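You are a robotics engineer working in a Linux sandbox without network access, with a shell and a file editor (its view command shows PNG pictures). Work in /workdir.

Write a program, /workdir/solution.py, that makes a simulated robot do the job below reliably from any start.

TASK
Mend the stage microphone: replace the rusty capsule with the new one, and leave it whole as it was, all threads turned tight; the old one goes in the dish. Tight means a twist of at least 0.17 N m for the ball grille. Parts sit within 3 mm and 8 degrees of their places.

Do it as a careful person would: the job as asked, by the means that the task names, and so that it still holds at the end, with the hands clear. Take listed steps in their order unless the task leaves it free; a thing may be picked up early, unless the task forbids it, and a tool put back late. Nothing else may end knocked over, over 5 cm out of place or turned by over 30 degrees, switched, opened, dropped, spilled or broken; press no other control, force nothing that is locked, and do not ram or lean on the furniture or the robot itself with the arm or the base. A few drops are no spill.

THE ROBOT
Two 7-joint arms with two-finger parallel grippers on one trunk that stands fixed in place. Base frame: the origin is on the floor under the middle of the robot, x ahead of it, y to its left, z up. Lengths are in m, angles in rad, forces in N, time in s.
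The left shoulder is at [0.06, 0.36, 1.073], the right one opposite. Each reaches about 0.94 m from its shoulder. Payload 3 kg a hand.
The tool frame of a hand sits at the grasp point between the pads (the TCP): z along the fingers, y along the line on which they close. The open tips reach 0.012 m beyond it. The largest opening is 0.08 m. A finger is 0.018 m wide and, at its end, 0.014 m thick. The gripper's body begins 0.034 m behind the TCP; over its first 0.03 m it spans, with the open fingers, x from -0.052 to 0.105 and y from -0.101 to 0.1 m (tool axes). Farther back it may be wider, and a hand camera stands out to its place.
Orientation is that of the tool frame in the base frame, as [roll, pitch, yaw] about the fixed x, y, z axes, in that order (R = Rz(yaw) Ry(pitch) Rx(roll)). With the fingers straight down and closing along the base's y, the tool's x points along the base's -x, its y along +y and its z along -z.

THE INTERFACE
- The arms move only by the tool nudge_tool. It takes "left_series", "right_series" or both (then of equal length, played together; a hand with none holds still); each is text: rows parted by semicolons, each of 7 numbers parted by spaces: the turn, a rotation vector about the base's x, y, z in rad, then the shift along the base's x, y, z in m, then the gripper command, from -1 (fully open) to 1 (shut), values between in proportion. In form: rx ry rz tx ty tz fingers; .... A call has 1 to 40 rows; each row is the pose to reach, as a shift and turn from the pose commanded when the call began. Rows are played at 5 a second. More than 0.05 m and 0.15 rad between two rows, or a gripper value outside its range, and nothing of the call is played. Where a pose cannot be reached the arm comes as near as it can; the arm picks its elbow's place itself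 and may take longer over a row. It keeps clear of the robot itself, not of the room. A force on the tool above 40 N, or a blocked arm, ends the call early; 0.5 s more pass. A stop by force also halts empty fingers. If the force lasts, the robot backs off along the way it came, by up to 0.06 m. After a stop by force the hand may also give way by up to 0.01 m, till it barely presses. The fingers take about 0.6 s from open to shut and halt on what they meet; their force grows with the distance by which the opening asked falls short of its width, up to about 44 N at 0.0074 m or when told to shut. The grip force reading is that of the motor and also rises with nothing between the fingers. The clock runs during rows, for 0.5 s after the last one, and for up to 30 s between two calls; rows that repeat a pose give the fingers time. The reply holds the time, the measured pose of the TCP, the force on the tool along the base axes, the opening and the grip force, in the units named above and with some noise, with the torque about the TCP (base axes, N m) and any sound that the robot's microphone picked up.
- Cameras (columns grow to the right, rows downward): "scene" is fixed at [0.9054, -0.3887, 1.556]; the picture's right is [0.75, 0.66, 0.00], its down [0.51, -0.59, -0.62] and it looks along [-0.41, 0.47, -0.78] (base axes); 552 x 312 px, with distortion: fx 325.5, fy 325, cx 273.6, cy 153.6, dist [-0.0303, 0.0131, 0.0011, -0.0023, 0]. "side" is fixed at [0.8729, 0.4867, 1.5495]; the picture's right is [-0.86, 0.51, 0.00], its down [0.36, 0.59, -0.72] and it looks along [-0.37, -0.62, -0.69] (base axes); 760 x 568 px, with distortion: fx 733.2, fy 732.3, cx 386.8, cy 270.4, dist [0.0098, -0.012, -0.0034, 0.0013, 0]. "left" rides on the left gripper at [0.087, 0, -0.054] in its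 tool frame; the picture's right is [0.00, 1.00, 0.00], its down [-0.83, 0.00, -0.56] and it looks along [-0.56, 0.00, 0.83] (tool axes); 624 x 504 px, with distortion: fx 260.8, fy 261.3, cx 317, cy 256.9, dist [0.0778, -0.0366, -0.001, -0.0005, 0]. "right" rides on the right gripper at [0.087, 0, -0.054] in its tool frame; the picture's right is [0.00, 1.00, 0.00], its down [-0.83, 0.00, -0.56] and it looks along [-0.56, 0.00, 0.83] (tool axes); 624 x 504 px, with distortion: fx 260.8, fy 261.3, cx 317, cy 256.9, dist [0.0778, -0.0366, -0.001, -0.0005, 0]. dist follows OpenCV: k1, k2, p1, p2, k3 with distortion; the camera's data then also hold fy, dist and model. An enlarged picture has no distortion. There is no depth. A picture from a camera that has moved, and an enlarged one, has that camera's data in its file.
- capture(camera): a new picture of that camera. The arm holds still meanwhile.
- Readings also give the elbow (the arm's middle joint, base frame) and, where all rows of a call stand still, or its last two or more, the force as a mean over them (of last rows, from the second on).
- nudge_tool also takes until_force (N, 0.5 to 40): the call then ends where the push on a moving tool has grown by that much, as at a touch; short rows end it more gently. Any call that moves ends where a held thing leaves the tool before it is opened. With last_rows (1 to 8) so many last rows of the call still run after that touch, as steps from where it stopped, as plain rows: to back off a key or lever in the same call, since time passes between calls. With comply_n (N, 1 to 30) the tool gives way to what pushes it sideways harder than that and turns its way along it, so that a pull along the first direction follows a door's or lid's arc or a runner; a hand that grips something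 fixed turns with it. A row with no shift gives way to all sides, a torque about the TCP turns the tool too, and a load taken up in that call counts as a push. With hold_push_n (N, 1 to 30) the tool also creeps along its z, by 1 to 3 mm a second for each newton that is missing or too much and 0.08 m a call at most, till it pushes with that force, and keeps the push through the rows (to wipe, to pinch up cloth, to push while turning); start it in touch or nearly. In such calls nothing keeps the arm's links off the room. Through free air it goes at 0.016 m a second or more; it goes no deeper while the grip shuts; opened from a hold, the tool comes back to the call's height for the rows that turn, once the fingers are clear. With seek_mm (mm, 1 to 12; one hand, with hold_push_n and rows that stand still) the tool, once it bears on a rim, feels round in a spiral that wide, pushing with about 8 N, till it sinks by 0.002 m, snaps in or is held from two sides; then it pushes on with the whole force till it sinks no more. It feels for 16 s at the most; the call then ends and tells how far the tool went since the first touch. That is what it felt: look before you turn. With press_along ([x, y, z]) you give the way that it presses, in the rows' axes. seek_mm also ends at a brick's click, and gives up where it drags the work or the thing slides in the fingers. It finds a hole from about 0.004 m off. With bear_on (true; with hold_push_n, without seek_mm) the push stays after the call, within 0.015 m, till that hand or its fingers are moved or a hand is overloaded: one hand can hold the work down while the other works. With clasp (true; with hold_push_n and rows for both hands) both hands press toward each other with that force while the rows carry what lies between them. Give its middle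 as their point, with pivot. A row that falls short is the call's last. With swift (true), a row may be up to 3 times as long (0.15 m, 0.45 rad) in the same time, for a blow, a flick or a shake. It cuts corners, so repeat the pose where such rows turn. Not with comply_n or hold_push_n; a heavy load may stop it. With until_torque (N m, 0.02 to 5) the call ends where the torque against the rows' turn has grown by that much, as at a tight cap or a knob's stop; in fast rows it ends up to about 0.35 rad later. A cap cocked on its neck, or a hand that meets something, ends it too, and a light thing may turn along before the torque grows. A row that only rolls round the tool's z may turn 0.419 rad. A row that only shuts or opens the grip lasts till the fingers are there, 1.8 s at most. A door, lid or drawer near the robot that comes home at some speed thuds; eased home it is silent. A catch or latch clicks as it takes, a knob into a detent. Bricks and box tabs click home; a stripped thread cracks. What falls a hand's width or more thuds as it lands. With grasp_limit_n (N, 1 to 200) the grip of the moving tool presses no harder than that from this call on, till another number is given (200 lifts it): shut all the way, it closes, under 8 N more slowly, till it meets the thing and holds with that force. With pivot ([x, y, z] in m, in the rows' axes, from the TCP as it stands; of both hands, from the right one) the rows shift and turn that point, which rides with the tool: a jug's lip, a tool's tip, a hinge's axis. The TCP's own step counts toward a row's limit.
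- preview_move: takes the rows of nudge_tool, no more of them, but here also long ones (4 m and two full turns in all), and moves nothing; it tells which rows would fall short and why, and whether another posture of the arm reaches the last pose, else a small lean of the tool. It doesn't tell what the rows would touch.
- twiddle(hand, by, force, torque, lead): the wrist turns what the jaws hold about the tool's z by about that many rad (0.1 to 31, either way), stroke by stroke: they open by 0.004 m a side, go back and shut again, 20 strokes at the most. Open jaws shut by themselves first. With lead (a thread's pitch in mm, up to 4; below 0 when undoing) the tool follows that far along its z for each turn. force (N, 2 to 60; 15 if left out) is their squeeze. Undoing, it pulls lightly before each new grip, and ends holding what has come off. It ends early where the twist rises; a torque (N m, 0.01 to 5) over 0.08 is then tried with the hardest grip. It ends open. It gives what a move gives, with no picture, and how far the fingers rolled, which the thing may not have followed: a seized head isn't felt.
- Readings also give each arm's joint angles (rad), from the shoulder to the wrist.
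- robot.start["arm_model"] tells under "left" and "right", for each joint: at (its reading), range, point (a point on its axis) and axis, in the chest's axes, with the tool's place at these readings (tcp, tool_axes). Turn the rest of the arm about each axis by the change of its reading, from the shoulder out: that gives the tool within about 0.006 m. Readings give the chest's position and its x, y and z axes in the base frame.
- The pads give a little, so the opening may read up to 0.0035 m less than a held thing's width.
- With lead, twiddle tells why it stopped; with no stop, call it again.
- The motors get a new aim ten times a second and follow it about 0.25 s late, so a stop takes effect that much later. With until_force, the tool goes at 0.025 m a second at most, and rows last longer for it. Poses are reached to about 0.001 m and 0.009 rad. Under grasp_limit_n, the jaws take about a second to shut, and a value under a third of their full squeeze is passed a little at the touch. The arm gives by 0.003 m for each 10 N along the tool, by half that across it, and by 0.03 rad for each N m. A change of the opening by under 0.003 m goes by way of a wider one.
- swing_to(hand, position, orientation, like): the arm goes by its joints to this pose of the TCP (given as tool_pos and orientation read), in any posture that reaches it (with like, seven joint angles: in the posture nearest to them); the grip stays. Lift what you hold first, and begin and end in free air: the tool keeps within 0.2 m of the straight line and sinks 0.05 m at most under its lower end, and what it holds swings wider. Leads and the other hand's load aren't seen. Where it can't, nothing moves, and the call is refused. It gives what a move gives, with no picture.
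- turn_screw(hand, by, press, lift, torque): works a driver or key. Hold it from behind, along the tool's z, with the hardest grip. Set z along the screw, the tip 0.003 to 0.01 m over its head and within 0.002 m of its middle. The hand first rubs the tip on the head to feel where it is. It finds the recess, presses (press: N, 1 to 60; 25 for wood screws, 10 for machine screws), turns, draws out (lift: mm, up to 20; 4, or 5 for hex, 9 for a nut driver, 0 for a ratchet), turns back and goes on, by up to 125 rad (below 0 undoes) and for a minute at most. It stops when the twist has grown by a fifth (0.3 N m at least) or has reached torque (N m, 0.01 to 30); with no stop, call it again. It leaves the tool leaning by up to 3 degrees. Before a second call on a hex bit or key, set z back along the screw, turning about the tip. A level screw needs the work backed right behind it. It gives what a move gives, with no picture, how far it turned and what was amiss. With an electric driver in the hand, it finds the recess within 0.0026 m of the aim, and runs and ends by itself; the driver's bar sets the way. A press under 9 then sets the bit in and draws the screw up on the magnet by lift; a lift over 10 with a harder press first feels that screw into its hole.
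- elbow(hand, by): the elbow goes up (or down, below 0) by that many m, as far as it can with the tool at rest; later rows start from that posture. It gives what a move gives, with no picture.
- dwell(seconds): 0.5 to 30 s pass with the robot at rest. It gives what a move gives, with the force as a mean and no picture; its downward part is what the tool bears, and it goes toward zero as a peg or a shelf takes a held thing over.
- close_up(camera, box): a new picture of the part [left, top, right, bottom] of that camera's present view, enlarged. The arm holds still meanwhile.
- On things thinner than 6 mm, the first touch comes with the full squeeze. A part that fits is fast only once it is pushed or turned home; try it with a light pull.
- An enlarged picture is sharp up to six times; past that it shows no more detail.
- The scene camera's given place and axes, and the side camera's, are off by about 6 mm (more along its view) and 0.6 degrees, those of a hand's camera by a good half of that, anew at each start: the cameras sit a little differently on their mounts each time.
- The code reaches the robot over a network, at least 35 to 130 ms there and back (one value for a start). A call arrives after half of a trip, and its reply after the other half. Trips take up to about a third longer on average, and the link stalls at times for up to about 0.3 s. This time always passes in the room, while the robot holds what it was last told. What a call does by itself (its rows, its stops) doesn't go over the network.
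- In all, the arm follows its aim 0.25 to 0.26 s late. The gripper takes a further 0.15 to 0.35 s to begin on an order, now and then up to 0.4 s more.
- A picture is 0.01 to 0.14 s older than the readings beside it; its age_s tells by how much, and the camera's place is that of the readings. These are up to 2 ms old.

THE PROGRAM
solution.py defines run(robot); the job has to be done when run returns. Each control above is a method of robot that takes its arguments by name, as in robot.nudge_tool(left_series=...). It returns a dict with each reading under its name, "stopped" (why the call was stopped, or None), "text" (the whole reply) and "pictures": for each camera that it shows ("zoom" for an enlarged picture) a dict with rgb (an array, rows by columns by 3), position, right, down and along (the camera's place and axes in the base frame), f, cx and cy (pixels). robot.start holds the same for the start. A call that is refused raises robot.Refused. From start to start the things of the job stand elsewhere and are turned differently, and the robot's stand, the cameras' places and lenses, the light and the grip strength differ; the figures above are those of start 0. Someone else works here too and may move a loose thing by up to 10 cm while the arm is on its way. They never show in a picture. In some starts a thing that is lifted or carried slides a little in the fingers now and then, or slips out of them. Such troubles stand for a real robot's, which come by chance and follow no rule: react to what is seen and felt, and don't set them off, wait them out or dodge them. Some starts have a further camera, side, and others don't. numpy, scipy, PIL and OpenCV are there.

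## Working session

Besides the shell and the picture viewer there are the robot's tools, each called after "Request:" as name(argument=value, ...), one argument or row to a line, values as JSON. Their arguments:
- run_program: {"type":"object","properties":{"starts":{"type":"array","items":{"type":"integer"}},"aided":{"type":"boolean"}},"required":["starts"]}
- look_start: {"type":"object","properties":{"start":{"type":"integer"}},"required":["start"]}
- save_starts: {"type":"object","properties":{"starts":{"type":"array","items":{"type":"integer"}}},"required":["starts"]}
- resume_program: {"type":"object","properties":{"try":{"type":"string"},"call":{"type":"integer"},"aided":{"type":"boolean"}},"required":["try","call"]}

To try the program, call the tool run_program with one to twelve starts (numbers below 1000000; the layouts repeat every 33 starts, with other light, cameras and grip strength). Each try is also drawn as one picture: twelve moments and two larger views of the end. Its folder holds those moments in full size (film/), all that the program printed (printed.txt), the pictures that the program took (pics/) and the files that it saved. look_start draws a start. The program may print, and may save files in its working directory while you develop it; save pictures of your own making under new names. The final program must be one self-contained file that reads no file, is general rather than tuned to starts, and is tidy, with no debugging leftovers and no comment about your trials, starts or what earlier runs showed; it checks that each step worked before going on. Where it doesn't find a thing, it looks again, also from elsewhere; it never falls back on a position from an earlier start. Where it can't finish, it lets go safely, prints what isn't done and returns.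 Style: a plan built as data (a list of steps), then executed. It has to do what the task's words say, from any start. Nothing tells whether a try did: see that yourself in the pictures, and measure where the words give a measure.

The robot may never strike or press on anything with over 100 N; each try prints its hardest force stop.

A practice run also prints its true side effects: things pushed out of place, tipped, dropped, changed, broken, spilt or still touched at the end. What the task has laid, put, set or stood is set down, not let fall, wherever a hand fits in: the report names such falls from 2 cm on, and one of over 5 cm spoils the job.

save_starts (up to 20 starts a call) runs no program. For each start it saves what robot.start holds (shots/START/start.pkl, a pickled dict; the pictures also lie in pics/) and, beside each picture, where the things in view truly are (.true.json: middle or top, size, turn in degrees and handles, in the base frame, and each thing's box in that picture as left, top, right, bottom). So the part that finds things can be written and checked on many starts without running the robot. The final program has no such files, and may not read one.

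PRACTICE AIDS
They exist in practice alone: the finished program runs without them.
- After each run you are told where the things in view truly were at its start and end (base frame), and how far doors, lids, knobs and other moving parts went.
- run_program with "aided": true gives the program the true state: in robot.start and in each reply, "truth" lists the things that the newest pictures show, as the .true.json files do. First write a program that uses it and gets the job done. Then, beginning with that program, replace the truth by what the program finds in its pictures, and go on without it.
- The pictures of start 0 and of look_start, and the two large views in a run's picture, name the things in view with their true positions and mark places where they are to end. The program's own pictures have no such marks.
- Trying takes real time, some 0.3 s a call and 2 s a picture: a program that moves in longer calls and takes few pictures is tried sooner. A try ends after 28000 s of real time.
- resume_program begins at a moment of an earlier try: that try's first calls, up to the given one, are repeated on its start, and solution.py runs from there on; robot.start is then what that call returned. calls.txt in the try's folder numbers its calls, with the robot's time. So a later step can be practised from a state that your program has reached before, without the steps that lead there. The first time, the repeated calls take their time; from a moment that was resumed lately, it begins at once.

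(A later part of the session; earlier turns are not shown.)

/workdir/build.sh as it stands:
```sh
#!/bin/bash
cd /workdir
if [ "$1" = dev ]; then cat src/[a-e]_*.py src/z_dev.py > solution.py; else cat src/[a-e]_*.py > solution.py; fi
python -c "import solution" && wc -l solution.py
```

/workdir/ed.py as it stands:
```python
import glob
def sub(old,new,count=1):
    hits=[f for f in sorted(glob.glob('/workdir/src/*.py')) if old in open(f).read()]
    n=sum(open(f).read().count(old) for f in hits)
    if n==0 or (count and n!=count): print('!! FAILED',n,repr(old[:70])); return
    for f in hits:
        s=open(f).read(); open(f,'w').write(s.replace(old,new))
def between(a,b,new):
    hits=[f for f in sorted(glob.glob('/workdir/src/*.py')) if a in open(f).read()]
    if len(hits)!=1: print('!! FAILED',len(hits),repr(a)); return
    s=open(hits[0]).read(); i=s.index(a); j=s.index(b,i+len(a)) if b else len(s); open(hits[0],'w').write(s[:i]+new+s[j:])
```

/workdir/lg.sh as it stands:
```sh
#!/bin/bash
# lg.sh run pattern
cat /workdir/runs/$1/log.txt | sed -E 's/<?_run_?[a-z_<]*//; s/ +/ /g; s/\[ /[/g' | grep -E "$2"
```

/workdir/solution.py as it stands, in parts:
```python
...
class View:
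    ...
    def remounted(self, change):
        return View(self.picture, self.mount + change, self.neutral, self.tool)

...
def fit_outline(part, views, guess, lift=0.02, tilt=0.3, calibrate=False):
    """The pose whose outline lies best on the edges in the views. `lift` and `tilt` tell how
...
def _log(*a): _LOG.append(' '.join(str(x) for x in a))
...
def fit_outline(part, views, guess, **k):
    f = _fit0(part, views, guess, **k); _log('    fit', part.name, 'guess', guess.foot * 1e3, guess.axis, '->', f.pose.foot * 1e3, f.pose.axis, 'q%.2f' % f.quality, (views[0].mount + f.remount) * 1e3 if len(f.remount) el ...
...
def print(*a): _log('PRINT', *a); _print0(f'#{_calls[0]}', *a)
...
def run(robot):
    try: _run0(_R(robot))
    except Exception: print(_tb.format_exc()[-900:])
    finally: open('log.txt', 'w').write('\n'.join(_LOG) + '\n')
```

Request:
run_program(
  starts=[1,2,3,5,6,7,8,9],
  aided=true,
)

```text
start 1: the program ran to its end; ended at 25 s after 17 calls; force stops 0; side effects: none; picture: runs/015_start1/film.png
truly, at the start (base frame, m): stage microphone handle middle [0.785, 0.199, 0.82], turned -117.0 degrees; new capsule middle [0.786, 0.039, 0.766], turned -22.0 degrees; ball grille middle [0.785, 0.199, 0.907], turned -117.0 degrees; scrap top [0.84, -0.095, 0.754], turned -90.0 degrees
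truly, at the end (base frame, m): stage microphone handle middle [0.785, 0.199, 0.82], turned -117.0 degrees; new capsule middle [0.786, 0.039, 0.766], turned -22.0 degrees; ball grille middle [0.785, 0.199, 0.907], turned -117.0 degrees; scrap top [0.84, -0.095, 0.754], turned -90.0 degrees; charger switch middle [1.007, 0.286, 0.78], turned to -12.0 degrees (shut -12.0, open 12.0); battery middle [1.0, 0.15, 0.757], turned -104.0 degrees; marker middle [0.958, 0.349, 0.757], turned -86.0 degrees; battery middle [1.01, 0.183, 0.757], turned -82.0 degrees; battery charger middle [1.042, 0.26, 0.765], turned -90.0 degrees; tin lid middle [1.0, 0.01, 0.778], turned -90.0 degrees; pick tin middle [1.0, 0.01, 0.765], turned -90.0 degrees; battery middle [1.051, 0.101, 0.757], turned -66.0 degrees; drive middle [1.018, 0.44, 0.808], turned -90.0 degrees; dish middle [0.84, -0.095, 0.761], turned -90.0 degrees; battery middle [1.104, 0.142, 0.757], turned -28.0 degrees; drive middle [1.06, 0.44, 0.808], turned -90.0 degrees
truly, parts that move: charger switch turns from -12 (shut) to 12 (open) degrees: -12 at the start, -12 to -12 on the way, -12 at the end; second spring contact slides from 0 (shut) to 4 (open) mm: -0 at the start, -0 to -0 on the way, -0 at the end; first spring contact slides from 0 (shut) to 4 (open) mm: -0 at the start, -0 to -0 on the way, -0 at the end
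#17 Traceback (most recent call last):
  File "solution.py", line 1173, in run
    try: _run0(_R(robot))
         ~~~~~^^^^^^^^^^^
  File "solution.py", line 1110, in run
    if not perform(job, step):
           ~~~~~~~^^^^^^^^^^^
  File "solution.py", line 1167, in _perform
    return _perform0(job, step)
  File "solution.py", line 1100, in perform
    step.action(job, *step.arguments)
    ~~~~~~~~~~~^^^^^^^^^^^^^^^^^^^^^^
  File "solution.py", line 867, in calibrate
    fit = fit_outline(part, [view.remounted(rough) for view in views], guess, 1e-4, 0.03, calibrate=True)
TypeError: fit_outline() takes 3 positional arguments but 5 were given

start 2: the program ran to its end; ended at 26 s after 18 calls; force stops 0; side effects: none; picture: runs/015_start2/film.png
truly, at the start (base frame, m): stage microphone handle middle [0.775, 0.316, 0.82], turned -123.0 degrees; new capsule middle [0.854, 0.106, 0.766], turned 109.0 degrees; ball grille middle [0.775, 0.316, 0.907], turned -123.0 degrees; scrap top [0.679, 0.06, 0.754], turned 154.0 degrees; dish middle [0.679, 0.06, 0.761], turned 154.0 degrees
truly, at the end (base frame, m): stage microphone handle middle [0.775, 0.316, 0.82], turned -123.0 degrees; new capsule middle [0.854, 0.106, 0.766], turned 109.0 degrees; ball grille middle [0.775, 0.316, 0.907], turned -123.0 degrees; scrap top [0.679, 0.06, 0.754], turned 154.0 degrees; charger switch middle [0.957, 0.336, 0.78], turned to -12.0 degrees (shut -12.0, open 12.0); marker middle [0.908, 0.399, 0.757], turned -86.0 degrees; first spring contact middle [0.985, 0.33, 0.776], slid to -0.0 (shut 0.0, open 0.004); second spring contact middle [0.985, 0.29, 0.776], slid to -0.0 (shut 0.0, open 0.004); battery middle [0.96, 0.233, 0.757], turned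 -82.0 degrees; drive middle [0.968, 0.49, 0.808], turned -90.0 degrees; battery charger middle [0.992, 0.31, 0.765], turned -90.0 degrees; battery middle [0.95, 0.2, 0.757], turned -104.0 degrees; drive middle [1.01, 0.49, 0.808], turned -90.0 degrees; dish middle [0.679, 0.06, 0.761], turned 154.0 degrees; battery middle [1.001, 0.151, 0.757], turned -66.0 degrees; drive rack middle [1.01, 0.49, 0.765], turned -90.0 degrees
truly, parts that move: charger switch turns from -12 (shut) to 12 (open) degrees: -12 at the start, -12 to -12 on the way, -12 at the end; first spring contact slides from 0 (shut) to 4 (open) mm: -0 at the start, -0 to -0 on the way, -0 at the end; second spring contact slides from 0 (shut) to 4 (open) mm: -0 at the start, -0 to -0 on the way, -0 at the end
#18 Traceback (most recent call last):
  File "solution.py", line 1173, in run
    try: _run0(_R(robot))
         ~~~~~^^^^^^^^^^^
  File "solution.py", line 1110, in run
    if not perform(job, step):
           ~~~~~~~^^^^^^^^^^^
  File "solution.py", line 1167, in _perform
    return _perform0(job, step)
  File "solution.py", line 1100, in perform
    step.action(job, *step.arguments)
    ~~~~~~~~~~~^^^^^^^^^^^^^^^^^^^^^^
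  File "solution.py", line 867, in calibrate
    fit = fit_outline(part, [view.remounted(rough) for view in views], guess, 1e-4, 0.03, calibrate=True)
TypeError: fit_outline() takes 3 positional arguments but 5 were given

start 3: the program ran to its end; ended at 25 s after 17 calls; force stops 0; side effects: none; picture: runs/015_start3/film.png
truly, at the start (base frame, m): stage microphone handle middle [0.773, 0.223, 0.82], turned -57.0 degrees; new capsule middle [0.73, 0.085, 0.766], turned 48.0 degrees; ball grille middle [0.773, 0.223, 0.907], turned -57.0 degrees; scrap top [0.79, -0.045, 0.754], turned -90.0 degrees
truly, at the end (base frame, m): stage microphone handle middle [0.773, 0.223, 0.82], turned -57.0 degrees; new capsule middle [0.73, 0.085, 0.766], turned 48.0 degrees; ball grille middle [0.773, 0.223, 0.907], turned -57.0 degrees; scrap top [0.79, -0.045, 0.754], turned -90.0 degrees; battery middle [0.95, 0.2, 0.757], turned -104.0 degrees; charger switch middle [0.957, 0.336, 0.78], turned to -12.0 degrees (shut -12.0, open 12.0); battery middle [0.96, 0.233, 0.757], turned -82.0 degrees; tin lid middle [0.95, 0.06, 0.778], turned -90.0 degrees; marker middle [0.908, 0.398, 0.757], turned -86.0 degrees; battery charger middle [0.993, 0.31, 0.765], turned -90.0 degrees; pick tin middle [0.95, 0.06, 0.765], turned -90.0 degrees; battery middle [1.001, 0.151, 0.757], turned -66.0 degrees; dish middle [0.79, -0.045, 0.761], turned -90.0 degrees; battery middle [1.054, 0.192, 0.757], turned -28.0 degrees; drive middle [0.968, 0.49, 0.808], turned -90.0 degrees; guitar pick middle [0.919, -0.019, 0.751], turned -90.0 degrees
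truly, parts that move: charger switch turns from -12 (shut) to 12 (open) degrees: -12 at the start, -12 to -12 on the way, -12 at the end; second spring contact slides from 0 (shut) to 4 (open) mm: -0 at the start, -0 to -0 on the way, -0 at the end; first spring contact slides from 0 (shut) to 4 (open) mm: -0 at the start, -0 to -0 on the way, -0 at the end
#17 Traceback (most recent call last):
  File "solution.py", line 1173, in run
    try: _run0(_R(robot))
         ~~~~~^^^^^^^^^^^
  File "solution.py", line 1110, in run
    if not perform(job, step):
           ~~~~~~~^^^^^^^^^^^
  File "solution.py", line 1167, in _perform
    return _perform0(job, step)
  File "solution.py", line 1100, in perform
    step.action(job, *step.arguments)
    ~~~~~~~~~~~^^^^^^^^^^^^^^^^^^^^^^
  File "solution.py", line 867, in calibrate
    fit = fit_outline(part, [view.remounted(rough) for view in views], guess, 1e-4, 0.03, calibrate=True)
TypeError: fit_outline() takes 3 positional arguments but 5 were given

start 5: the program ran to its end; ended at 25 s after 16 calls; force stops 0; side effects: none; picture: runs/015_start5/film.png
truly, at the start (base frame, m): stage microphone handle middle [0.721, 0.093, 0.82], turned -124.0 degrees; new capsule middle [0.717, -0.04, 0.766], turned 146.0 degrees; ball grille middle [0.721, 0.093, 0.907], turned -124.0 degrees; scrap top [0.79, -0.145, 0.754], turned -90.0 degrees; dish middle [0.79, -0.145, 0.761], turned -90.0 degrees
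truly, at the end (base frame, m): stage microphone handle middle [0.721, 0.093, 0.82], turned -124.0 degrees; new capsule middle [0.717, -0.04, 0.766], turned 146.0 degrees; ball grille middle [0.721, 0.093, 0.907], turned -124.0 degrees; scrap top [0.79, -0.145, 0.754], turned -90.0 degrees; battery middle [0.95, 0.1, 0.757], turned -104.0 degrees; battery middle [0.96, 0.133, 0.757], turned -82.0 degrees; tin lid middle [0.95, -0.04, 0.778], turned -90.0 degrees; charger switch middle [0.957, 0.236, 0.78], turned to -12.0 degrees (shut -12.0, open 12.0); dish middle [0.79, -0.145, 0.761], turned -90.0 degrees; second spring contact middle [0.985, 0.19, 0.776], slid to -0.0 (shut 0.0, open 0.004); pick tin middle [0.95, -0.04, 0.765], turned -90.0 degrees; marker middle [0.908, 0.298, 0.757], turned -86.0 degrees; battery middle [1.001, 0.051, 0.757], turned -66.0 degrees; battery charger middle [0.993, 0.21, 0.765], turned -90.0 degrees; guitar pick middle [0.919, -0.119, 0.751], turned -90.0 degrees; battery middle [1.054, 0.092, 0.757], turned -28.0 degrees
truly, parts that move: charger switch turns from -12 (shut) to 12 (open) degrees: -12 at the start, -12 to -12 on the way, -12 at the end; second spring contact slides from 0 (shut) to 4 (open) mm: -0 at the start, -0 to -0 on the way, -0 at the end
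#16 Traceback (most recent call last):
  File "solution.py", line 1173, in run
    try: _run0(_R(robot))
         ~~~~~^^^^^^^^^^^
  File "solution.py", line 1110, in run
    if not perform(job, step):
           ~~~~~~~^^^^^^^^^^^
  File "solution.py", line 1167, in _perform
    return _perform0(job, step)
  File "solution.py", line 1100, in perform
    step.action(job, *step.arguments)
    ~~~~~~~~~~~^^^^^^^^^^^^^^^^^^^^^^
  File "solution.py", line 867, in calibrate
    fit = fit_outline(part, [view.remounted(rough) for view in views], guess, 1e-4, 0.03, calibrate=True)
TypeError: fit_outline() takes 3 positional arguments but 5 were given

start 6: the program ran to its end; ended at 25 s after 16 calls; force stops 0; side effects: none; picture: runs/015_start6/film.png
truly, at the start (base frame, m): stage microphone handle middle [0.8, 0.098, 0.82], turned -90.0 degrees; new capsule middle [0.812, 0.006, 0.766], turned 166.0 degrees; ball grille middle [0.8, 0.098, 0.907], turned -90.0 degrees; scrap top [0.722, -0.047, 0.754], turned -180.0 degrees; dish middle [0.722, -0.047, 0.761], turned -180.0 degrees
truly, at the end (base frame, m): stage microphone handle middle [0.8, 0.098, 0.82], turned -90.0 degrees; new capsule middle [0.812, 0.006, 0.766], turned 166.0 degrees; ball grille middle [0.8, 0.098, 0.907], turned -90.0 degrees; scrap top [0.722, -0.047, 0.754], turned -180.0 degrees; battery middle [0.95, 0.1, 0.757], turned -104.0 degrees; dish middle [0.722, -0.047, 0.761], turned -180.0 degrees; battery middle [0.96, 0.133, 0.757], turned -82.0 degrees; tin lid middle [0.95, -0.04, 0.778], turned -90.0 degrees; charger switch middle [0.957, 0.236, 0.78], turned to -12.0 degrees (shut -12.0, open 12.0); second spring contact middle [0.985, 0.19,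 0.776], slid to -0.0 (shut 0.0, open 0.004); pick tin middle [0.95, -0.04, 0.765], turned -90.0 degrees; first spring contact middle [0.985, 0.23, 0.776], slid to -0.0 (shut 0.0, open 0.004); battery middle [1.001, 0.051, 0.757], turned -66.0 degrees; battery charger middle [0.993, 0.21, 0.765], turned -90.0 degrees; marker middle [0.908, 0.298, 0.757], turned -86.0 degrees; guitar pick middle [0.919, -0.119, 0.751], turned -90.0 degrees
truly, parts that move: charger switch turns from -12 (shut) to 12 (open) degrees: -12 at the start, -12 to -12 on the way, -12 at the end; second spring contact slides from 0 (shut) to 4 (open) mm: -0 at the start, -0 to -0 on the way, -0 at the end; first spring contact slides from 0 (shut) to 4 (open) mm: -0 at the start, -0 to -0 on the way, -0 at the end
#16 Traceback (most recent call last):
  File "solution.py", line 1173, in run
    try: _run0(_R(robot))
         ~~~~~^^^^^^^^^^^
  File "solution.py", line 1110, in run
    if not perform(job, step):
           ~~~~~~~^^^^^^^^^^^
  File "solution.py", line 1167, in _perform
    return _perform0(job, step)
  File "solution.py", line 1100, in perform
    step.action(job, *step.arguments)
    ~~~~~~~~~~~^^^^^^^^^^^^^^^^^^^^^^
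  File "solution.py", line 867, in calibrate
    fit = fit_outline(part, [view.remounted(rough) for view in views], guess, 1e-4, 0.03, calibrate=True)
TypeError: fit_outline() takes 3 positional arguments but 5 were given

start 7: the program ran to its end; ended at 25 s after 16 calls; force stops 0; side effects: none; picture: runs/015_start7/film.png
truly, at the start (base frame, m): stage microphone handle middle [0.733, 0.075, 0.82], turned -66.0 degrees; new capsule middle [0.769, -0.078, 0.766], turned 10.0 degrees; ball grille middle [0.733, 0.075, 0.907], turned -66.0 degrees; scrap top [0.74, -0.195, 0.754], turned -90.0 degrees; dish middle [0.74, -0.195, 0.761], turned -90.0 degrees
truly, at the end (base frame, m): stage microphone handle middle [0.733, 0.075, 0.82], turned -66.0 degrees; new capsule middle [0.769, -0.078, 0.766], turned 10.0 degrees; ball grille middle [0.733, 0.075, 0.907], turned -66.0 degrees; scrap top [0.74, -0.195, 0.754], turned -90.0 degrees; battery middle [0.9, 0.05, 0.757], turned -104.0 degrees; charger switch middle [0.907, 0.186, 0.78], turned to -12.0 degrees (shut -12.0, open 12.0); battery middle [0.91, 0.083, 0.757], turned -82.0 degrees; marker middle [0.858, 0.248, 0.757], turned -86.0 degrees; tin lid middle [0.9, -0.09, 0.778], turned -90.0 degrees; battery charger middle [0.943, 0.16, 0.765], turned -90.0 degrees; battery middle [0.951, 0.001, 0.757], turned -66.0 degrees; pick tin middle [0.9, -0.09, 0.765], turned -90.0 degrees; dish middle [0.74, -0.195, 0.761], turned -90.0 degrees; battery middle [1.004, 0.042, 0.757], turned -28.0 degrees; drive middle [0.918, 0.34, 0.808], turned -90.0 degrees; guitar pick middle [0.869, -0.169, 0.751], turned -90.0 degrees
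truly, parts that move: charger switch turns from -12 (shut) to 12 (open) degrees: -12 at the start, -12 to -12 on the way, -12 at the end; second spring contact slides from 0 (shut) to 4 (open) mm: -0 at the start, -0 to -0 on the way, -0 at the end; first spring contact slides from 0 (shut) to 4 (open) mm: -0 at the start, -0 to -0 on the way, -0 at the end
#16 Traceback (most recent call last):
  File "solution.py", line 1173, in run
    try: _run0(_R(robot))
         ~~~~~^^^^^^^^^^^
  File "solution.py", line 1110, in run
    if not perform(job, step):
           ~~~~~~~^^^^^^^^^^^
  File "solution.py", line 1167, in _perform
    return _perform0(job, step)
  File "solution.py", line 1100, in perform
    step.action(job, *step.arguments)
    ~~~~~~~~~~~^^^^^^^^^^^^^^^^^^^^^^
  File "solution.py", line 867, in calibrate
    fit = fit_outline(part, [view.remounted(rough) for view in views], guess, 1e-4, 0.03, calibrate=True)
TypeError: fit_outline() takes 3 positional arguments but 5 were given

start 8: the program ran to its end; ended at 25 s after 17 calls; force stops 0; side effects: none; picture: runs/015_start8/film.png
truly, at the start (base frame, m): stage microphone handle middle [0.679, 0.226, 0.82], turned -88.0 degrees; new capsule middle [0.822, 0.133, 0.766], turned -166.0 degrees; ball grille middle [0.679, 0.226, 0.907], turned -88.0 degrees; scrap top [0.69, -0.045, 0.754], turned -90.0 degrees; dish middle [0.69, -0.045, 0.761], turned -90.0 degrees; guitar pick middle [0.819, -0.019, 0.751], turned -90.0 degrees; tin lid middle [0.85, 0.06, 0.778], turned -90.0 degrees
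truly, at the end (base frame, m): stage microphone handle middle [0.679, 0.226, 0.82], turned -88.0 degrees; new capsule middle [0.822, 0.133, 0.766], turned -166.0 degrees; ball grille middle [0.679, 0.226, 0.907], turned -88.0 degrees; scrap top [0.69, -0.045, 0.754], turned -90.0 degrees; battery middle [0.85, 0.2, 0.757], turned -104.0 degrees; charger switch middle [0.857, 0.336, 0.78], turned to -12.0 degrees (shut -12.0, open 12.0); battery middle [0.86, 0.233, 0.757], turned -82.0 degrees; second spring contact middle [0.885, 0.29, 0.776], slid to -0.0 (shut 0.0, open 0.004); first spring contact middle [0.885, 0.33, 0.776], slid to -0.0 (shut 0.0, open 0.004); tin lid middle [0.85, 0.06, 0.778], turned -90.0 degrees; marker middle [0.808, 0.398, 0.757], turned -86.0 degrees; battery charger middle [0.893, 0.31, 0.765], turned -90.0 degrees; battery middle [0.901, 0.151, 0.757], turned -66.0 degrees; pick tin middle [0.85, 0.06, 0.765], turned -90.0 degrees; dish middle [0.69, -0.045, 0.761], turned -90.0 degrees; battery middle [0.954, 0.192, 0.757], turned -28.0 degrees
truly, parts that move: charger switch turns from -12 (shut) to 12 (open) degrees: -12 at the start, -12 to -12 on the way, -12 at the end; second spring contact slides from 0 (shut) to 4 (open) mm: -0 at the start, -0 to -0 on the way, -0 at the end; first spring contact slides from 0 (shut) to 4 (open) mm: -0 at the start, -0 to -0 on the way, -0 at the end
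#17 Traceback (most recent call last):
  File "solution.py", line 1173, in run
    try: _run0(_R(robot))
         ~~~~~^^^^^^^^^^^
  File "solution.py", line 1110, in run
    if not perform(job, step):
           ~~~~~~~^^^^^^^^^^^
  File "solution.py", line 1167, in _perform
    return _perform0(job, step)
  File "solution.py", line 1100, in perform
    step.action(job, *step.arguments)
    ~~~~~~~~~~~^^^^^^^^^^^^^^^^^^^^^^
  File "solution.py", line 867, in calibrate
    fit = fit_outline(part, [view.remounted(rough) for view in views], guess, 1e-4, 0.03, calibrate=True)
TypeError: fit_outline() takes 3 positional arguments but 5 were given

start 9: the program ran to its end; ended at 26 s after 16 calls; force stops 0; side effects: none; picture: runs/015_start9/film.png
truly, at the start (base frame, m): stage microphone handle middle [0.768, 0.089, 0.82], turned -42.0 degrees; new capsule middle [0.744, -0.056, 0.766], turned -165.0 degrees; ball grille middle [0.768, 0.089, 0.907], turned -42.0 degrees; scrap top [0.79, -0.145, 0.754], turned -90.0 degrees
truly, at the end (base frame, m): stage microphone handle middle [0.768, 0.089, 0.82], turned -42.0 degrees; new capsule middle [0.744, -0.056, 0.766], turned -165.0 degrees; ball grille middle [0.768, 0.089, 0.907], turned -42.0 degrees; scrap top [0.79, -0.145, 0.754], turned -90.0 degrees; battery middle [0.95, 0.1, 0.757], turned -104.0 degrees; tin lid middle [0.95, -0.04, 0.778], turned -90.0 degrees; battery middle [0.96, 0.133, 0.757], turned -82.0 degrees; charger switch middle [0.957, 0.236, 0.78], turned to -12.0 degrees (shut -12.0, open 12.0); second spring contact middle [0.985, 0.19, 0.776], slid to -0.0 (shut 0.0, open 0.004); pick tin middle [0.95, -0.04, 0.765], turned -90.0 degrees; battery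 middle [1.001, 0.051, 0.757], turned -66.0 degrees; dish middle [0.79, -0.145, 0.761], turned -90.0 degrees; first spring contact middle [0.985, 0.23, 0.776], slid to -0.0 (shut 0.0, open 0.004); battery charger middle [0.993, 0.21, 0.765], turned -90.0 degrees; marker middle [0.908, 0.298, 0.757], turned -86.0 degrees; guitar pick middle [0.919, -0.119, 0.751], turned -90.0 degrees
truly, parts that move: charger switch turns from -12 (shut) to 12 (open) degrees: -12 at the start, -12 to -12 on the way, -12 at the end; second spring contact slides from 0 (shut) to 4 (open) mm: -0 at the start, -0 to -0 on the way, -0 at the end; first spring contact slides from 0 (shut) to 4 (open) mm: -0 at the start, -0 to -0 on the way, -0 at the end
#16 Traceback (most recent call last):
  File "solution.py", line 1173, in run
    try: _run0(_R(robot))
         ~~~~~^^^^^^^^^^^
  File "solution.py", line 1110, in run
    if not perform(job, step):
           ~~~~~~~^^^^^^^^^^^
  File "solution.py", line 1167, in _perform
    return _perform0(job, step)
  File "solution.py", line 1100, in perform
    step.action(job, *step.arguments)
    ~~~~~~~~~~~^^^^^^^^^^^^^^^^^^^^^^
  File "solution.py", line 867, in calibrate
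    fit = fit_outline(part, [view.remounted(rough) for view in views], guess, 1e-4, 0.03, calibrate=True)
TypeError: fit_outline() takes 3 positional arguments but 5 were given
```

```bash
cd /workdir; python - <<'EOF'
from ed import *
sub("fit = fit_outline(part, [view.remounted(rough) for view in views], guess, 1e-4, 0.03, calibrate=True)","views = [view.remounted(rough) for view in views]\n        fit = fit_outline(part, views, guess, lift=1e-4, tilt=0.03, calibrate=True)")
sub("print(_tb.format_exc()[-900:])","_log(_tb.format_exc()); print(_tb.format_exc()[-200:])")
EOF
./build.sh dev; python -m pyflakes solution.py 2>&1 | head
```

```text
1176 solution.py
python3.13: No module named pyflakes
```

Request:
run_program(
  starts=[2],
  aided=true,
)

```text
start 2: the program ran to its end; ended at 373 s after 198 calls; force stops 0; side effects: none; picture: runs/016_start2/film.png
truly, at the start (base frame, m): stage microphone handle middle [0.775, 0.316, 0.82], turned -123.0 degrees; new capsule middle [0.854, 0.106, 0.766], turned 109.0 degrees; ball grille middle [0.775, 0.316, 0.907], turned -123.0 degrees; scrap top [0.679, 0.06, 0.754], turned 154.0 degrees; dish middle [0.679, 0.06, 0.761], turned 154.0 degrees
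truly, at the end (base frame, m): stage microphone handle middle [0.778, 0.316, 0.82], turned -125.0 degrees; new capsule middle [0.778, 0.316, 0.897], turned 102.0 degrees; ball grille middle [0.778, 0.316, 0.907], turned -92.0 degrees; rusty capsule middle [0.682, 0.058, 0.77], turned -144.0 degrees; scrap top [0.679, 0.06, 0.754], turned 154.0 degrees
truly, parts that move: charger switch turns from -12 (shut) to 12 (open) degrees: -12 at the start, -12 to -12 on the way, -12 at the end; first spring contact slides from 0 (shut) to 4 (open) mm: -0 at the start, -0 to -0 on the way, -0 at the end; second spring contact slides from 0 (shut) to 4 (open) mm: -0 at the start, -0 to -0 on the way, -0 at the end; copy button slides from 0 (shut) to 2 (open) mm: -0 at the start, -0 to -0 on the way, -0 at the end; top drawer unit drawer slides from 0 (shut) to 405 (open) mm: 0 at the start, 0 to 0 on the way, 0 at the end
#194 The ball grille was tightened with 0.51 N m.
#198 The microphone is mended, and the rusty capsule is in the dish.
```

```bash
cd /workdir; ./lg.sh 016_start2 ' l roll<(unscrew|screw_tight)|lift<' | sed -E 's/ p\[[^]]*\]//; s/q\[[^]]*\]//; s/\{.*\}//; s/z0.75 //' | cut -c1-180; ./lg.sh 016_start2 'MEASURE' | sed -E 's/yaw.*//' | cut -c10-150 | grep -v grip_grille
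```

```text
 #28 t49.2 l roll<unscrew n11 err[0.61 0.85 2.49] F[0.7 1.1 3.6] Mz0.0 w0.0493  MIC [775. 316. 820.] tilt0 yaw-123.0
 #30 t54.6 l roll<unscrew n17 err[0.3 -2.4 0.6] F[-1.5 -3.5 4.3] Mz-0.03 w0.0494   MIC [776. 315. 820.] tilt0 yaw-121.0
 #39 t71.0 l roll<unscrew n18 err[-0.51 -0.12 -0.28] F[-4.7 0.3 6.3] Mz-0.03 w0.0512   MIC [776. 315. 820.] tilt0 yaw-121.0
 #48 t88.9 l roll<unscrew n18 err[-0.64 0.23 -1.2 ] F[-5. 0.4 7.1] Mz-0.03 w0.0506   MIC [776. 315. 820.] tilt0 yaw-121.0
 #57 t105.5 l roll<unscrew n18 err[-0.53 0.45 -1.12] F[-2.4 0.1 7.1] Mz-0.01 w0.0499   MIC [776. 315. 820.] tilt0 yaw-121.0
 #69 t129.7 l move<lift<pick<fetch<set_aside n10 err[-0.69 0.04 0.15] F[-0.2 -0.7 -1.2] Mz0.0 w0.0503  [776. 316. 955.] z0.927 tilt2 yaw-49.0 MIC [777. 315. 820.] tilt0 yaw-121.0
 #81 t157.4 l move<lift<pick<fetch<set_aside n8 err[-0.02 -0.11 -0.26] F[-0.6 0. 0. ] Mz0.01 w0.0284  [777. 316. 936.] z0.921 tilt0 yaw-120.0 MIC [777. 315. 820.] tilt0 yaw-121.0
 #93 t181.9 l move<lift<pick<fetch<discard n5 err[-0.14 -0.16 -0.21] F[-0.9 0.4 -0.4] Mz0.01 w0.0232  [776. 315. 914.] z0.897 tilt0 yaw-121.0 MIC [777. 315. 820.] tilt0 yaw-121.0
 #107 t209.2 l move<lift<pick<fetch<mount n6 err[0.16 0.39 0.2 ] F[-0.4 0.8 -0.3] Mz0.01 w0.0235  [854. 107. 786.] z0.77 tilt0 yaw109.0 MIC [777. 315. 820.] tilt0 yaw-121.0
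 #122 t235.3 l move<lift<pick<fetch<mount n6 err[-0.34 0.16 0.34] F[-0.4 0.2 -0.3] Mz0.02 w0.0294  [685. 207. 785.] z0.771 tilt0 yaw-118.0 MIC [777. 315. 820.] tilt0 yaw-121.0
 #139 t268.0 l move<lift<pick<fetch<mount n6 err[-0.09 -0.25 -0.51] F[-0.2 0.5 -0.8] Mz0.03 w0.0497  [700. 446. 796.] z0.769 tilt0 yaw16.0 MIC [777. 315. 820.] tilt0 yaw-121.0
 #158 t305.4 l roll<screw_tight n22 err[-0.52 0.02 -1.71] F[-3.2 0. 4.4] Mz-0.05 w0.0496   MIC [777. 315. 820.] tilt0 yaw-121.0
 #165 t319.9 l roll<screw_tight n22 err[0.13 -0.81 -1.97] F[-1. -2.2 4.5] Mz0.0 w0.05   MIC [777. 315. 820.] tilt0 yaw-121.0
 #172 t334.6 l roll<screw_tight n22 err[-0.12 -0.37 -1.25] F[-2.5 -0.5 4.9] Mz-0.07 w0.0499   MIC [777. 315. 820.] tilt0 yaw-121.0
 #179 t347.4 l roll<screw_tight n22 err[-1.05 -0.69 -1.08] F[0. 1.5 -0.6] Mz-0.08 w0.0501   MIC [777. 316. 820.] tilt0 yaw-123.0
 #187 t357.3 l roll<screw_tight n4 err[-1.11 -0.39 8.25] F[-3.8 0.5 8.7] Mz0.3 w0.0492  MIC [777. 316. 820.] tilt0 yaw-123.0
 #188 t358.7 l roll<screw_tight n4 err[-1.21 -0.39 8.25] F[-3.1 0.9 6.5] Mz0.3 w0.0492  MIC [777. 316. 820.] tilt0 yaw-123.0
 #189 t360.1 l roll<screw_tight n4 err[-1.21 -0.29 8.25] F[-2.8 1.2 8.8] Mz0.28 w0.0492  MIC [777. 316. 820.] tilt0 yaw-123.0
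 #190 t361.5 l roll<screw_tight n4 err[-0.41 -0.09 8.05] F[-1.8 0.8 7.3] Mz0.51 w0.0492  MIC [778. 316. 820.] tilt0 yaw-124.0
search<survey new capsule None TRUE [854. 106. 766.] z0.75 tilt0 
search<survey new capsule None TRUE [854. 106. 766.] z0.75 tilt0 
search<survey new capsule None TRUE [854. 106. 766.] z0.75 tilt0 
search<survey new capsule [848.2 108.65 767.03] z750.7 tilt0.4 TRUE [854. 106. 766.] z0.75 tilt0 
inspect<calibrate ball grille [771.53 316.97 908.46] z881.5 tilt0.8 TRUE [775. 316. 907.] z0.88 tilt0 
inspect<unscrew ball grille [775.61 315.92 907.51] z880.5 tilt0.5 TRUE [775. 316. 907.] z0.88 tilt0 
inspect<pick<fetch<set_aside ball grille [777.09 315.12 910.27] z883.3 tilt0.5 TRUE [776. 315. 910.] z0.883 tilt0 
measure_load<set_down<set_aside ball grille [700.86 446.49 835.93] z808.9 tilt2.0 TRUE [700. 446. 836.] z0.808 tilt2 
inspect<pick<fetch<set_aside foam liner [777.36 315.61 903.83] z889.3 tilt0.8 TRUE [777. 315. 904.] z0.889 tilt0 
measure_load<set_down<set_aside foam liner [686.3 206.7 824.32] z809.8 tilt1.7 TRUE [686. 206. 825.] z0.81 tilt1 
inspect<pick<fetch<discard rusty capsule [777.59 315.67 896.41] z880.1 tilt1.2 TRUE [777. 315. 897.] z0.88 tilt0 
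measure_load<set_down<discard rusty capsule [682.98 58.96 830.07] z813.8 tilt1.7 TRUE [682. 59. 831.] z0.814 tilt1 
inspect<pick<fetch<mount new capsule [855.38 106.56 766.57] z750.3 tilt0.5 TRUE [854. 106. 766.] z0.75 tilt0 
inspect<mount brass socket [777.94 315.03 888.4 ] z888.4 tilt0.0 TRUE [777. 315. 820.] z0.75 tilt0 
measure_load<mount new capsule [748.45 316.5 959.48] z943.2 tilt0.8 TRUE [747. 317. 960.] z0.943 tilt0 
inspect<check_seat<mount new capsule [778.11 315.16 896.18] z879.9 tilt0.2 TRUE [776. 315. 897.] z0.88 tilt0 
inspect<pick<fetch<mount foam liner [685.99 207.09 764.83] z750.3 tilt0.1 TRUE [685. 207. 764.] z0.75 tilt0 
inspect<mount new capsule [777.4 314.91 896.57] z880.3 tilt0.5 TRUE [776. 315. 897.] z0.88 tilt0 
measure_load<mount foam liner [779.27 314.47 982.83] z968.3 tilt0.4 TRUE [778. 315. 983.] z0.969 tilt0 
inspect<check_seat<mount foam liner [777.33 314.83 903.65] z889.1 tilt0.2 TRUE [776. 315. 904.] z0.889 tilt0 
inspect<pick<fetch<mount ball grille [700.6 446.74 777.28] z750.3 tilt0.9 TRUE [700. 447. 777.] z0.75 tilt0 
inspect<mount foam liner [777.32 314.92 903.62] z889.1 tilt0.3 TRUE [776. 315. 904.] z0.889 tilt0 
measure_load<mount ball grille [778.43 313.76 989.35] z962.4 tilt3.5 TRUE [777. 314. 989.] z0.961 tilt4 
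inspect<check_seat<mount ball grille [777.15 315.32 910.6 ] z883.6 tilt0.6 TRUE [776. 315. 910.] z0.883 tilt0 
inspect<screw_tight ball grille [776.98 315.33 910.52] z883.5 tilt0.9 TRUE [776. 315. 910.] z0.883 tilt0 
inspect<check_seat<screw_tight ball grille [778.5 316.19 907.32] z880.3 tilt0.5 TRUE [778. 316. 907.] z0.88 tilt0 
search<survey<review rusty capsule [682.75 61.51 768.45] z752.2 tilt0.5 TRUE [682. 58. 770.] z0.754 tilt0 
```

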